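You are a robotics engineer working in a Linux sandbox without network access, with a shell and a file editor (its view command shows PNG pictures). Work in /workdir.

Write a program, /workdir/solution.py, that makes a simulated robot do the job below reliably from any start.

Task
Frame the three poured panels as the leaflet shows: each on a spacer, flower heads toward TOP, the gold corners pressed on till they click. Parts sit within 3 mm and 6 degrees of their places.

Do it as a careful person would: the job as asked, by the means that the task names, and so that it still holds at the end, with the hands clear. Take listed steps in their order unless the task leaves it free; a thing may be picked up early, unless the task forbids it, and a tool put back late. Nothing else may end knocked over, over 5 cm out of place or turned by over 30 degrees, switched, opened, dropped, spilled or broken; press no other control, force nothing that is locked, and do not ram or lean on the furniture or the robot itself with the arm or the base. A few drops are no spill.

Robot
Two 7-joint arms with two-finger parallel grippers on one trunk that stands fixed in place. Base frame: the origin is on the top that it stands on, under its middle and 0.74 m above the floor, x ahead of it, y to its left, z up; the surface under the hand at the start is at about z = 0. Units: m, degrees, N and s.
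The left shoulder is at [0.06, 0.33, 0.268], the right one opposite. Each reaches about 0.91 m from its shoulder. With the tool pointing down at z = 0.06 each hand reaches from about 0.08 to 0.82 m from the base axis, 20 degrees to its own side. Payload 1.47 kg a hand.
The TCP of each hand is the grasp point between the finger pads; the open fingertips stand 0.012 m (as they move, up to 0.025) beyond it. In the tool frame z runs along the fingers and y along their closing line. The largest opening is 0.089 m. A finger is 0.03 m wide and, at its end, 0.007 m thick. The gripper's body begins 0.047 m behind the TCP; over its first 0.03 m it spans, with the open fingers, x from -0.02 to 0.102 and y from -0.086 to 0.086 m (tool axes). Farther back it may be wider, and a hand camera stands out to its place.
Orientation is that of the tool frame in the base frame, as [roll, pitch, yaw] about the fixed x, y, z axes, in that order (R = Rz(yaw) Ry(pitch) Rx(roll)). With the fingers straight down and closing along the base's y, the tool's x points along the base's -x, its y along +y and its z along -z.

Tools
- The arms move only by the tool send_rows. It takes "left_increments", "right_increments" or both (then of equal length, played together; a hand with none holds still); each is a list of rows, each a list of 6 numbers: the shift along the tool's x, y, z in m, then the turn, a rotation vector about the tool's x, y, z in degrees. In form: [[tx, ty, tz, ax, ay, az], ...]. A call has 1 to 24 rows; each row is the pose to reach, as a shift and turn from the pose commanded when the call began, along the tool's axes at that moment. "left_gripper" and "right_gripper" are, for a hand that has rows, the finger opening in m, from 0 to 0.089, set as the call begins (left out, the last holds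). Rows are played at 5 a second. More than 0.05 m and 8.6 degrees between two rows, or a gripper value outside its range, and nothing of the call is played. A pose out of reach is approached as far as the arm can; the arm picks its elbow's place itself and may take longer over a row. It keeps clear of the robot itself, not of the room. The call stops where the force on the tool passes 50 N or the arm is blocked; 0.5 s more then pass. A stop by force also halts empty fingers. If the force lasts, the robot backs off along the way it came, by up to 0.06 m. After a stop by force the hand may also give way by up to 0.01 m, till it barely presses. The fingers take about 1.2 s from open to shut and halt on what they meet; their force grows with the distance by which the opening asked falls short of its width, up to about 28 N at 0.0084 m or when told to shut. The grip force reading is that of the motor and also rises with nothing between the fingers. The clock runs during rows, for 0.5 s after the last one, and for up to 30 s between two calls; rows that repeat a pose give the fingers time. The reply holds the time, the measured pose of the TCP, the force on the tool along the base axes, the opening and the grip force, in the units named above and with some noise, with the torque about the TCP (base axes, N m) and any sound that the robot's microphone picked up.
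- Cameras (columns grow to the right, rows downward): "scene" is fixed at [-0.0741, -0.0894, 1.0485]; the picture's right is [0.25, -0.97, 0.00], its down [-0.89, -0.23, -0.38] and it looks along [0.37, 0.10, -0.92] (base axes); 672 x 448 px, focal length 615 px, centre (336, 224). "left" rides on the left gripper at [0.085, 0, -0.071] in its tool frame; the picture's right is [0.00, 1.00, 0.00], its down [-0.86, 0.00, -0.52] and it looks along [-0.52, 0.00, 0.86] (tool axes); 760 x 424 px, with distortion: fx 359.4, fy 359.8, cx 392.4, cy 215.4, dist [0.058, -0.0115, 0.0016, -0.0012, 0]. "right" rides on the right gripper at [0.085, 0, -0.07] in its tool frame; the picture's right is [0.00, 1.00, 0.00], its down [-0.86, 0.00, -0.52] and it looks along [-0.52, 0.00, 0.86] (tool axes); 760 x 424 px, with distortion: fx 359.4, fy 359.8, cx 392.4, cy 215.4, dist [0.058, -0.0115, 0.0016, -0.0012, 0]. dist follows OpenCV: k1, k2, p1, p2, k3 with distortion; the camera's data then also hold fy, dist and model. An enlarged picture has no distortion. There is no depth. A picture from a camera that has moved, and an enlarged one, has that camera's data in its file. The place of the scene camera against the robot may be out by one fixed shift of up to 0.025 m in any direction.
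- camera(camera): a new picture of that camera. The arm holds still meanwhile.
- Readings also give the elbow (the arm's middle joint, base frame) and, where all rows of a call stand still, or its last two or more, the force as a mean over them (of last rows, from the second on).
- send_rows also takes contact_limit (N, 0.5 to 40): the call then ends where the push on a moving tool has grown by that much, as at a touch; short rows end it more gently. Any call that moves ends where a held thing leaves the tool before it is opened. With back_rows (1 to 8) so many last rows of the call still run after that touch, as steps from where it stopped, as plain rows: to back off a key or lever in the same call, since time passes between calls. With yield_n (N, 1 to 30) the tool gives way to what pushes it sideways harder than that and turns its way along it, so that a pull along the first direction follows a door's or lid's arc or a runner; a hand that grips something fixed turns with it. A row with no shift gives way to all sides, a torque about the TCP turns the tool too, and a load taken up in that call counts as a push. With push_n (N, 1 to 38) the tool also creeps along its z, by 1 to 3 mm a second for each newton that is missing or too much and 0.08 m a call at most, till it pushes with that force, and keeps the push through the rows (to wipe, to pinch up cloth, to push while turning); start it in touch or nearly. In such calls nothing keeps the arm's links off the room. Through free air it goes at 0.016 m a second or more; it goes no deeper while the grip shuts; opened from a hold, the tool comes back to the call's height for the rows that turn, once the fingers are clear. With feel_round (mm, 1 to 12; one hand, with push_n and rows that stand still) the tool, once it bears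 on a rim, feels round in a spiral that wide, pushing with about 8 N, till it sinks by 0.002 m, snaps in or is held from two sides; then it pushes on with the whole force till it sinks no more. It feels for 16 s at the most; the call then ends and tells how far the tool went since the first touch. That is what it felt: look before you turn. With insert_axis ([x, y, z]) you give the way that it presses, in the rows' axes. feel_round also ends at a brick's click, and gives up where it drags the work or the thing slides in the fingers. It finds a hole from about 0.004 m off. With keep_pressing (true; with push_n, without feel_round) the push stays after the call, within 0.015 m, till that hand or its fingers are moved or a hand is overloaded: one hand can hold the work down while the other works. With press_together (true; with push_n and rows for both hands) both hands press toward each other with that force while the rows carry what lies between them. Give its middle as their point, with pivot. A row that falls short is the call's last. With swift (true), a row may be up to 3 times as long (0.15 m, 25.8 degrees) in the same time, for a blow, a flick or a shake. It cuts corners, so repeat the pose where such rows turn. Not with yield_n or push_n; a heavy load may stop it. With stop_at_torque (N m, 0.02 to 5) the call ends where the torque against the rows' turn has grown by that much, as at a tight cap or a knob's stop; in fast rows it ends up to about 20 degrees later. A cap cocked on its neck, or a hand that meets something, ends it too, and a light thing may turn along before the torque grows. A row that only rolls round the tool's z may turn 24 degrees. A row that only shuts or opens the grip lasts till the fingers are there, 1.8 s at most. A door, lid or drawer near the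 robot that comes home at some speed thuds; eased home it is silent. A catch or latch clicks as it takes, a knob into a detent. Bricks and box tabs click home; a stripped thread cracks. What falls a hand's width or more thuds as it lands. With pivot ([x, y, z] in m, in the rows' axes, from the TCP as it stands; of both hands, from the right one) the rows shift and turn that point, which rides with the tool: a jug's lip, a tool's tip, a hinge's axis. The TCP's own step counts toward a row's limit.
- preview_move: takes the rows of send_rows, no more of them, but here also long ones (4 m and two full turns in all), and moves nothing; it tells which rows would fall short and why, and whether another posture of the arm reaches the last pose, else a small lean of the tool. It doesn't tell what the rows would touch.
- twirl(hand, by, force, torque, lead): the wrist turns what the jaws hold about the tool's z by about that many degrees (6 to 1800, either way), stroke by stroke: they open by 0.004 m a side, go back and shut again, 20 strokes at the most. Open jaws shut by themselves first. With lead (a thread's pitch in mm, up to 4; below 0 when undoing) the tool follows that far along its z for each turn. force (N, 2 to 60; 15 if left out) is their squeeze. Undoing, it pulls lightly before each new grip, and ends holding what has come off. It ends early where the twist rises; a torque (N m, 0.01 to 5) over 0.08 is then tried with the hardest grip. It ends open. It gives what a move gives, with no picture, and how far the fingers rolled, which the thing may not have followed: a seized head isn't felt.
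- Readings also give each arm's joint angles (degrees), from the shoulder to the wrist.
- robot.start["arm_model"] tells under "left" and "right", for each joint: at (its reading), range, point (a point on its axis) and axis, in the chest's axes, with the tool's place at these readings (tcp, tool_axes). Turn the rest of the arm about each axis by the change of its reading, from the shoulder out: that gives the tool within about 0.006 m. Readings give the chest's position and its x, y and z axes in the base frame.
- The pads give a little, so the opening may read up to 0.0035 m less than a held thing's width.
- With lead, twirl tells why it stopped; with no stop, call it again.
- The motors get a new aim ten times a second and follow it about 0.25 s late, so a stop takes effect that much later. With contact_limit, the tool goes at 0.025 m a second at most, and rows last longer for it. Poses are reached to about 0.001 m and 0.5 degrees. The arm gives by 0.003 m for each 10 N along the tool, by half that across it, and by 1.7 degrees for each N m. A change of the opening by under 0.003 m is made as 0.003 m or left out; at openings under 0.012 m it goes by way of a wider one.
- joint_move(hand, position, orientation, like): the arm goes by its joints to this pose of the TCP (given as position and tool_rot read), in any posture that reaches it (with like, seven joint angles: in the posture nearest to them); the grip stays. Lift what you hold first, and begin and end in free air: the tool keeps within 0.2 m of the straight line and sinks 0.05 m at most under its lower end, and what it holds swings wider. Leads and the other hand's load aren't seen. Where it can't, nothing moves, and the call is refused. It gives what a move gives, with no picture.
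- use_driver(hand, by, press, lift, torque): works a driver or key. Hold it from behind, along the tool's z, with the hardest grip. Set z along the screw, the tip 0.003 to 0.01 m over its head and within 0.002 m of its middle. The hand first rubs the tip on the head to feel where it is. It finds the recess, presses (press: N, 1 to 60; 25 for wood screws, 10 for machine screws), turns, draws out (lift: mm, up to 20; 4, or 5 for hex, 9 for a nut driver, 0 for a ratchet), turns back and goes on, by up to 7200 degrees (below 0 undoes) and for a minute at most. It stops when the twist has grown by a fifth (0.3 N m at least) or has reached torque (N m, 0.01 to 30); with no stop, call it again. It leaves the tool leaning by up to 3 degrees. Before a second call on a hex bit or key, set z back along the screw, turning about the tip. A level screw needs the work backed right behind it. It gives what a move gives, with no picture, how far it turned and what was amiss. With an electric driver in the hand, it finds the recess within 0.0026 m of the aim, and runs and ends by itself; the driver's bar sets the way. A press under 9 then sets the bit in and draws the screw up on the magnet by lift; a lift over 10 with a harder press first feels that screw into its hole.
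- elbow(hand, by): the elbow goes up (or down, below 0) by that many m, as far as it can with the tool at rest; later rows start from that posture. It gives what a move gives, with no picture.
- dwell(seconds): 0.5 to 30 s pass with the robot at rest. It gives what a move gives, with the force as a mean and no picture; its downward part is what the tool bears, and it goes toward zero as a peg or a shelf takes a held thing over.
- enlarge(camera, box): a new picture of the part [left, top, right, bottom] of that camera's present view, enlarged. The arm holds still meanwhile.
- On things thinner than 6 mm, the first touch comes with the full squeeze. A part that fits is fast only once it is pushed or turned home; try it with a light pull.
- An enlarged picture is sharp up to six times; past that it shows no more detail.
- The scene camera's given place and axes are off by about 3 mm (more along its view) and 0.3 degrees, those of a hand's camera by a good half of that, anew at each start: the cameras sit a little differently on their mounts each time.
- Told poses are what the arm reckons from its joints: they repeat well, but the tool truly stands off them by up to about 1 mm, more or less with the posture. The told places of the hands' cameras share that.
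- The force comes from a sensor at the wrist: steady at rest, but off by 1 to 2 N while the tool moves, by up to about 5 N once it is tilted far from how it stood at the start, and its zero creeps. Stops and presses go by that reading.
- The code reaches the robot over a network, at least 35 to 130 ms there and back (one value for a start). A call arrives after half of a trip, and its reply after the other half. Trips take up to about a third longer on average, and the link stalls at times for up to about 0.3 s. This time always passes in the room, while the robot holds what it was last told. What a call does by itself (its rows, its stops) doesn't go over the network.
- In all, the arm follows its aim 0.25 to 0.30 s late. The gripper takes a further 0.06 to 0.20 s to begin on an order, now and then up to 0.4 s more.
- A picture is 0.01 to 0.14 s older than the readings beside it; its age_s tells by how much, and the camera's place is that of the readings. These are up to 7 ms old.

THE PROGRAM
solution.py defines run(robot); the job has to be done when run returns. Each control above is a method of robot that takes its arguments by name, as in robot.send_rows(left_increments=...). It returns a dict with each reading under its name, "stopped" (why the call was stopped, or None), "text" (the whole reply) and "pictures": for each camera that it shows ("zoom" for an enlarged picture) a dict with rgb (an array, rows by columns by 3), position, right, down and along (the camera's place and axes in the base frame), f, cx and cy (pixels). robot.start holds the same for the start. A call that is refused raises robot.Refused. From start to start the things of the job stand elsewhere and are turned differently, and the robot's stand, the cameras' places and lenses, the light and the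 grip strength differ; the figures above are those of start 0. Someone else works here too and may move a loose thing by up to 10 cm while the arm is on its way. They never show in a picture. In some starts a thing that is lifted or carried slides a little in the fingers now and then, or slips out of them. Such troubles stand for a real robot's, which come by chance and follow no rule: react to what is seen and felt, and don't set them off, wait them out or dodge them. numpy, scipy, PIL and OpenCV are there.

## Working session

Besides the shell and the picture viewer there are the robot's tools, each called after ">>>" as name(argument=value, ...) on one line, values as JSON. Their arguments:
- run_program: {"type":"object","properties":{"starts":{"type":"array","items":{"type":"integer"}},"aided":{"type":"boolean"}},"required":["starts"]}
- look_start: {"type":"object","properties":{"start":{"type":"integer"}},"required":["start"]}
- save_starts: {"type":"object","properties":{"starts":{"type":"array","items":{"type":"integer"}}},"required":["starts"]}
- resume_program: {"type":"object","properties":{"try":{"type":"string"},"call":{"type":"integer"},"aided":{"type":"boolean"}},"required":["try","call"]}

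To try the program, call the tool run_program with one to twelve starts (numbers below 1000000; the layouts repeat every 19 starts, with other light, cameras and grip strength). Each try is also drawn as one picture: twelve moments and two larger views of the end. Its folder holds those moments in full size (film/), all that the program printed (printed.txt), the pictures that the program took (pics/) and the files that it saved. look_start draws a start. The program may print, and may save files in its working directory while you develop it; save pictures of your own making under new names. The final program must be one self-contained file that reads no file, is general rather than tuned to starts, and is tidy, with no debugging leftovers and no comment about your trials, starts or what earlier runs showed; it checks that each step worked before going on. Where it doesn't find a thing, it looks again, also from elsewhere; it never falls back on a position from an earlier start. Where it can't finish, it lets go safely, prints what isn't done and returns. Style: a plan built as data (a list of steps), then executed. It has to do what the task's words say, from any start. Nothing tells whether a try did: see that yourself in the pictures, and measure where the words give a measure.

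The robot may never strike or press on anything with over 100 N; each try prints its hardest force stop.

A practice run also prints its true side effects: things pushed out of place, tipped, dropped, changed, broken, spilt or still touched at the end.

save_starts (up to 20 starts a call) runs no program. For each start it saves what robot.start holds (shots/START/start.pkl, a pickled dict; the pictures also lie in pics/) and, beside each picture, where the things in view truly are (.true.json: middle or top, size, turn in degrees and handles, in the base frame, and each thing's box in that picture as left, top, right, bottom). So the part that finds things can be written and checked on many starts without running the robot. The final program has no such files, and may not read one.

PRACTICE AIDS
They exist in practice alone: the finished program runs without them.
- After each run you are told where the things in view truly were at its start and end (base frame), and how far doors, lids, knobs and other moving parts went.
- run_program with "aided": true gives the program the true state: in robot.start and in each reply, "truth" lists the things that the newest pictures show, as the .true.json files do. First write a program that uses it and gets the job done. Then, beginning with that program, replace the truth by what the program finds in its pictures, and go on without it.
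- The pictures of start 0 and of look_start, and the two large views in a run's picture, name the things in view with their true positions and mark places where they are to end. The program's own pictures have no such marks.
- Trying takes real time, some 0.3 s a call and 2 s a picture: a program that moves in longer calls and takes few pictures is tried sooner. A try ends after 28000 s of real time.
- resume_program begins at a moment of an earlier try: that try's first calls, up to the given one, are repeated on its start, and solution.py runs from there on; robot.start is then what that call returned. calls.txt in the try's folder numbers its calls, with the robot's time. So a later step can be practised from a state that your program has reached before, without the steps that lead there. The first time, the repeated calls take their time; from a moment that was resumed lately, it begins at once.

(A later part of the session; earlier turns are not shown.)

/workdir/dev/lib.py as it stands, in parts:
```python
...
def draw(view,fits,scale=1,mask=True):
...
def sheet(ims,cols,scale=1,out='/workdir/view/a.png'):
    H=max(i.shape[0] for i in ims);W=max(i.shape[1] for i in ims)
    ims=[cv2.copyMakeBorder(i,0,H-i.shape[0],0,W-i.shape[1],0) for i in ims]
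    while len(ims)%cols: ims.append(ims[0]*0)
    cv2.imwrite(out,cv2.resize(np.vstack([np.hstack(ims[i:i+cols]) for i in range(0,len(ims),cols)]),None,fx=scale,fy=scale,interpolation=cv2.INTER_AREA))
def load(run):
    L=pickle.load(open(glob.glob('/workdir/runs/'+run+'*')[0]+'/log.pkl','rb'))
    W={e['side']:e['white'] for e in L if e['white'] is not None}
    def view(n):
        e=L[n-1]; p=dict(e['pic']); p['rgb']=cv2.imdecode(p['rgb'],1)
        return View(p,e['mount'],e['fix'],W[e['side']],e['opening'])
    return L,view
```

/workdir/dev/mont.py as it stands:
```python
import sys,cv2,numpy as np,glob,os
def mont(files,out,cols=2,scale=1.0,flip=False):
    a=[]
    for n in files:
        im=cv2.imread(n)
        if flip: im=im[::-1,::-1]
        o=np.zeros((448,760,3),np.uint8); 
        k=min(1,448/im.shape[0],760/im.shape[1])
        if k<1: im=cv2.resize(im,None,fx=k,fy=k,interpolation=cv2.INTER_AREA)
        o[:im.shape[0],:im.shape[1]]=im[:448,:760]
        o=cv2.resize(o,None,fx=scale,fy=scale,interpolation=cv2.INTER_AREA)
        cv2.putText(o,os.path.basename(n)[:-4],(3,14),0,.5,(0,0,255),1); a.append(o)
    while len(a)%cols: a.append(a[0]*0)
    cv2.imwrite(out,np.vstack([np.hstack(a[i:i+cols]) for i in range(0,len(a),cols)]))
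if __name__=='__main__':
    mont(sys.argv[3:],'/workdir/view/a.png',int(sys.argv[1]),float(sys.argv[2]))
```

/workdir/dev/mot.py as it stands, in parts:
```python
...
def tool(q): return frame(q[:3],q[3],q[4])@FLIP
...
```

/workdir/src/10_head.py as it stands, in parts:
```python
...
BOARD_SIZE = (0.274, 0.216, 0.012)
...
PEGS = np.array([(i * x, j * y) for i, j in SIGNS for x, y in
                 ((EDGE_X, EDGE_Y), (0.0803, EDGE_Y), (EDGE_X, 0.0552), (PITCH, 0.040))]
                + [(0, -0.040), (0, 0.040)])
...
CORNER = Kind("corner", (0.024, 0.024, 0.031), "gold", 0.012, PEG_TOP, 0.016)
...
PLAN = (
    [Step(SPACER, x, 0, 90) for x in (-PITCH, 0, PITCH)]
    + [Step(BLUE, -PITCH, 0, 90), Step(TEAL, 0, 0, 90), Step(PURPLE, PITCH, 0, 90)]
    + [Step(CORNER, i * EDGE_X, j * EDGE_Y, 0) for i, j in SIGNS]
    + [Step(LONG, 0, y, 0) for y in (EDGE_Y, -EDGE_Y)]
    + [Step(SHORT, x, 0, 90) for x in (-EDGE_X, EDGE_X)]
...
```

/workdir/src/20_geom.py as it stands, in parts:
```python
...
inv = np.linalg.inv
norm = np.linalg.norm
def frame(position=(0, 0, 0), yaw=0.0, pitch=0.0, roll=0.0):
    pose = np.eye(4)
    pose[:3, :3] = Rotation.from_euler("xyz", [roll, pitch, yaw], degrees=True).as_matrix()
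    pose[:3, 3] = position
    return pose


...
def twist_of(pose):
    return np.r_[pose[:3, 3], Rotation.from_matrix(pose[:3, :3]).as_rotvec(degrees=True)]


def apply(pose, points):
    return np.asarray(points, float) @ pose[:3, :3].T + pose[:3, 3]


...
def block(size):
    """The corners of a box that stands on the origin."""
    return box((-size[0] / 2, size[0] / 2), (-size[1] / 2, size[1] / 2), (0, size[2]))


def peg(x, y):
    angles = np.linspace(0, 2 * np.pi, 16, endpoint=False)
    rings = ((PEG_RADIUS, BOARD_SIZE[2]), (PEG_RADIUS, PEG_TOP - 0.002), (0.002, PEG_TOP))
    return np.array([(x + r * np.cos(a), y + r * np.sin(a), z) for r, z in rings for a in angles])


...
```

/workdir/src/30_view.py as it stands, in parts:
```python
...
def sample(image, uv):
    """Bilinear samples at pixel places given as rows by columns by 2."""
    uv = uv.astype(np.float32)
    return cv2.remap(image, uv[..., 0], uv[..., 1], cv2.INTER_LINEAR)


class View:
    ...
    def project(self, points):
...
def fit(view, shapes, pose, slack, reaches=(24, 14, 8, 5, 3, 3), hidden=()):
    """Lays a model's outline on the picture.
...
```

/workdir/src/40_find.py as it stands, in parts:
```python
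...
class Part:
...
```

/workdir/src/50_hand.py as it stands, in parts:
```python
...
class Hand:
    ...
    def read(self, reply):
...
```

```bash
cd /workdir; cut -c1-200 runs/016_start13/printed.txt | grep -v " way \| grip \|elbow\|chest\|allow" | sed -n '64,92p'; rm -f view/a.png; ls runs/016_start13/*.jpg | tr '\n' ' '; python3 dev/mont.py 2 0.85 runs/016_start13/d0{47,53,59,67}_hover.jpg
```

```text
heard: snap
stopped in row 3 (left hand): it sank and bears again, or is held from two sides; the commanded pose is now the measured one
corner at [ -0.2  -0.1 -15.1] F[-0.  0.  0.] | c6 [  0.1   0.2 -13.8] F[-0.  0.  0.] | feel [-4.7 -1.  -2.4] F[-0. -0. -2.]
433 L placed corner err [4.1 0.8] yaw -0 tilt 0 z [0.012, 0.046]
440 L sight  corner [0.32 0.23] share 0.75 err [ 0.3 -0.8] yaw 0 tilt 90 z [0.004, 0.028]
446 L sight  long moulding [0.31 0.42] share 1.00 err [0.  0.8] yaw 0 tilt 0 z [0.004, 0.028]
461 L hover  pic 57 held [ 1.  -0.4 -0.5 -0.   0.   0.1] 66 0.97 err [-0.5  0.6] yaw -0 tilt 0 | board [0.6 2.6 0.2] 54 0.84
long moulding 0 0 at [  0.3  -0.6 -35.1] F[ 0 | c6 [-0.3 -0.2  0.4] F[ 0. -1. -0.]
long moulding 1 0 at [ -0.4   0.3 -35.3] F[-0 | c6 [ -0.7  -0.2 -12.9] F[ 1. -1. -2.] | py [ -1.2   0.  -12.8] F[ 1. -1. -8.]
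long moulding -1 0 at [  1.6  -0.1 -34.2] F[-0 | c6 [ 0.5 -0.1 -1.2] F[-1. -0. -1.]
long moulding 0 1 at [  1.5   0.9 -35.4] F[-0 | c6 [ 0.5 -0.1 -8.2] F[ 0. -1. -0.] | py [-0.6  0.   0.5] F[ 1. -2. -6.]
long moulding 0 -1 at [  1.8  -0.9 -34.8] F[ 0 | c6 [ 0.4 -1.1 -0.7] F[ 1. -0. -1.]
long moulding 2 0 at [  0.2  -0.3 -34.7] F[-1 | c6 [ -1.3  -0.4 -11.7] F[ 1. -0. -3.] | py [ -1.5  -0.3 -11.7] F[ 0. -0. -7.]
long moulding 0 2 at [  2.3   2.3 -34.3] F[-0 | c6 [ 0.7  1.5 -9.7] F[ 0. -1. -1.] | py [-0.1  1.7 -9.3] F[-0. -0. -5.]
long moulding at [  1.8  -0.6 -34.9] F[ 0. -0.  0.] | c6 [ -0.   -0.3 -10.4] F[-0.  0. -1.] | py [ -0.1  -0.3 -10.4] F[ 2. -1. -8.]
517 L placed long moulding err [-1.9  0.1] yaw -0 tilt 7 z [0.02, 0.07]
525 L sight  long moulding [0.31 0.38] share 0.95 err [-0.1 -0.6] yaw 0 tilt 0 z [0.004, 0.028]
542 L hover  pic 67 held [ 0.5 -0.4 -0.7 -0.  -0.   0.1] 84 0.98 err [-0.6  1. ] yaw -0 tilt 0 | board [ 0.  0. -0.] 0 0.00
long moulding at [  0.5   0.  -35.3] F[-0. -0.  0.] | c6 [  0.1  -0.1 -14.8] F[ 0. -0. -2.] | py [ -0.3   0.4 -14.7] F[ 1. -0. -6.]
549 L placed long moulding err [ 0.4 -1. ] yaw -0 tilt 7 z [0.02, 0.07]
556 L sight  short moulding [0.31 0.28] share 1.00 err [-0.1 -0.7] yaw 0 tilt 0 z [0.004, 0.028]
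short moulding bump
572 L sight  short moulding [0.31 0.28] share 0.99 err [-0.  -0.5] yaw 0 tilt 0 z [0.004, 0.028]
587 L hover  pic 71 held [ 0.6 -0.4 -0.5 -0.   0.1  0.1] 85 0.90 err [0.3 0.3] yaw -0 tilt 0 | board [ 0.  0. -0.] 0 0.00
short moulding 0 0 at [ -0.5  -0.  -35.1] F[-0 | c6 [ -0.4   0.6 -33.7] F[ 0. -0. -0.] | py [  0.1   1.6 -28.3] F[-2. -0. -5.]
short moulding 1 0 at [ -2.2   0.  -35.4] F[-0 | c6 [ -2.1   0.3 -31.9] F[-0.  0.  0.] | py [ -1.4   0.9 -23.7] F[-1.  1. -4.]
short moulding -1 0 at [ -1.    0.7 -35.1] F[-0 | c6 [ -0.8  -0.1 -30.4] F[-0.  0.  0.] | py [ -0.6   1.  -25.3] F[-2. -2. -8.]
short moulding 0 1 at [ -3.3   0.9 -34. ] F[-0 | c6 [ -3.2   1.  -30.9] F[-0.  0.  0.] | py [ -2.7   1.9 -27.9] F[-1. -0. -6.]
short moulding 0 -1 at [ -4.8   0.1 -34.7] F[ 0 | c6 [ -3.9  -0.  -30.4] F[-0.  0.  0.] | py [ -3.9   1.  -29.3] F[-1.  1. -7.]
runs/016_start13/d015_hover.jpg runs/016_start13/d025_hover.jpg runs/016_start13/d028_hover.jpg runs/016_start13/d031_hover.jpg runs/016_start13/d041_hover.jpg runs/016_start13/d044_hover.jpg runs/016_start13/d047_hover.jpg runs/016_start13/d050_hover.jpg runs/016_start13/d053_hover.jpg runs/016_start13/d057_hover.jpg runs/016_start13/d067_hover.jpg runs/016_start13/d071_hover.jpg runs/016_start13/d081_hover.jpg [ WARN:0@0.019] global loadsave.cpp:275 findDecoder imread_('runs/016_start13/d059_hover.jpg'): can't open/read file: check file path/integrity
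Traceback (most recent call last):
  File "/workdir/dev/mont.py", line 16, in <module>
    mont(sys.argv[3:],'/workdir/view/a.png',int(sys.argv[1]),float(sys.argv[2]))
    ~~~~^^^^^^^^^^^^^^^^^^^^^^^^^^^^^^^^^^^^^^^^^^^^^^^^^^^^^^^^^^^^^^^^^^^^^^^^
  File "/workdir/dev/mont.py", line 8, in mont
    k=min(1,448/im.shape[0],760/im.shape[1])
                ^^^^^^^^
AttributeError: 'NoneType' object has no attribute 'shape'
```

```bash
cd /workdir; rm -f view/a.png; python3 dev/mont.py 2 0.85 runs/016_start13/d0{47,53,57,67,71,81}_hover.jpg
```

```text
(no output)
```

View /workdir/view/a.png

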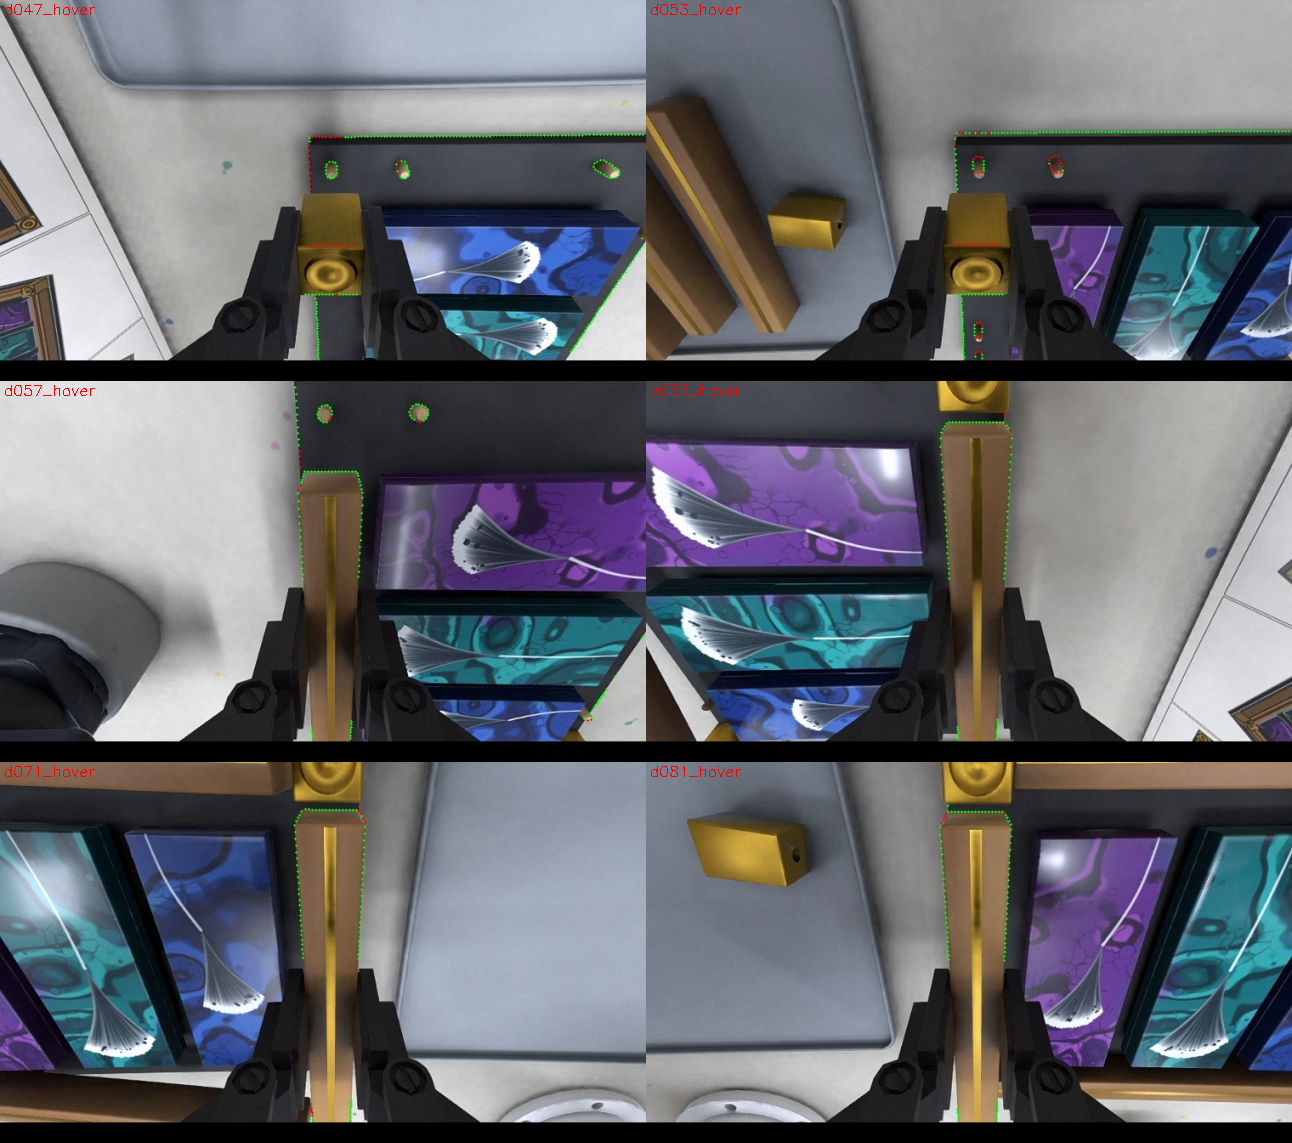

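```bash
cd /workdir; cat > dev/t6.py <<'E'
exec(open('dev/lib.py').read())
L,view=load('016_start13'); ims=[]
shapes=[(block(BOARD_SIZE),'dark',0.25)]+[(peg(*p),'warm',1) for p in PEGS]
for n in (53,47):
    v=view(n); t=[t for t in L[n-1]['truth'] if 'board' in t['name']][0]; B=frame([*t['centre'][:2],0],t['yaw'])
    ld=Part(CORNER,v.tool@L[n-1]['load'][1])
    hid=[ld.solid]+[Part(s.kind,B@frame((s.x,s.y,s.kind.seat),s.yaw)).solid for s in PLAN[:6]]
    for sh in (shapes,shapes[1:]):
        f=fit(v,sh,B,(.002,.002,0,0,0,.5),(12,6,3,3),hid); print(n,twist_of(inv(B)@f.pose)*[1e3,1e3,1e3,1,1,1],f.count,f.share)
    h=fit(v,[(block(CORNER.size),'gold',1)],ld.pose,(.001,.0005,.002,0,0,.3),(12,8,5,3,3)); print('held',twist_of(inv(ld.pose)@h.pose)*[1e3,1e3,1e3,1,1,1],h.count,h.share)
    ims.append(draw(v,[f,h],4)[560:1440,1360:2000])
sheet(ims,2)
E
rm -f view/a.png; python3 dev/t6.py
```

```text
53 [-0.39 -3.07  0.    0.    0.   -0.23] 152 0.8172043010752689
53 [-0.68 -0.03  0.    0.    0.   -0.29] 45 1.0
held [-0.61  0.01  4.51  0.   -0.    0.  ] 30 0.8108108108108109
47 [-0.66 -0.19  0.    0.    0.   -0.19] 201 0.8933333333333333
47 [-0.46  0.16  0.    0.    0.   -0.08] 45 0.9183673469387755
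held [-0.74  0.04  4.63  0.   -0.    0.02] 31 0.8611111111111112
```

View /workdir/view/a.png

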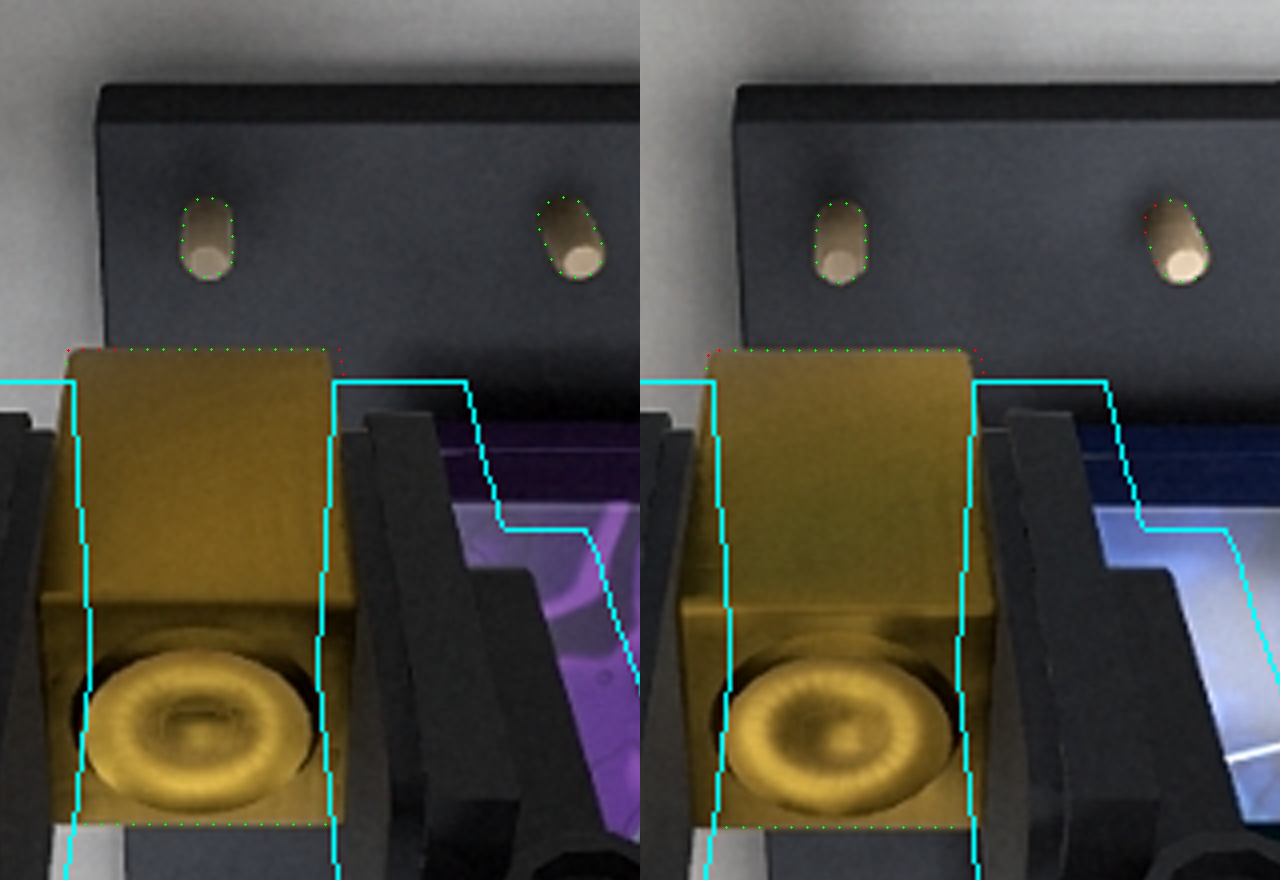

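```bash
cd /workdir; cat > dev/t6.py <<'E'
exec(open('dev/lib.py').read())
L,view=load('016_start13'); ims=[]
for n in (46,49,52,55):
    v=view(n); t=min([t for t in L[n-1]['truth'] if 'corner' in t['name']],key=lambda t:norm(t['centre'][:2]-v.eye[:2]))
    P=frame([*t['centre'][:2],t['foot_top_z'][1]],t['yaw'])
    a,c=np.meshgrid(np.linspace(.025,-.025,301),np.linspace(.025,-.025,301),indexing='ij')
    im=(sample(v.rgb,v.project(apply(P,np.dstack([a,c,a*0])))).clip(0,1)*255).astype(np.uint8)[:,:,::-1].copy()
    for k in range(0,301,30): im[k,:12]=(0,0,255); im[k,-12:]=(0,0,255); im[:12,k]=(0,0,255)
    ims.append(im); print(t, v.eye)
sheet(ims,4)
E
rm -f view/a.png; python3 dev/t6.py
```

```text
{'name': 'corner block', 'centre': [0.282, 0.228, 0.021], 'size': [0.024, 0.024, 0.034], 'yaw': -90.0, 'tilt': 0, 'foot_top_z': [0.004, 0.038]} [0.28 0.23 0.2 ]
{'name': 'corner block', 'centre': [0.222, 0.228, 0.021], 'size': [0.024, 0.024, 0.034], 'yaw': -90.0, 'tilt': 0, 'foot_top_z': [0.004, 0.038]} [0.22 0.22 0.2 ]
{'name': 'corner block', 'centre': [0.402, 0.228, 0.021], 'size': [0.024, 0.024, 0.034], 'yaw': -90.0, 'tilt': 0, 'foot_top_z': [0.004, 0.038]} [0.41 0.22 0.2 ]
{'name': 'corner block', 'centre': [0.322, 0.234, 0.016], 'size': [0.024, 0.024, 0.034], 'yaw': 82.0, 'tilt': 90, 'foot_top_z': [0.004, 0.028]} [0.32 0.23 0.21]
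```

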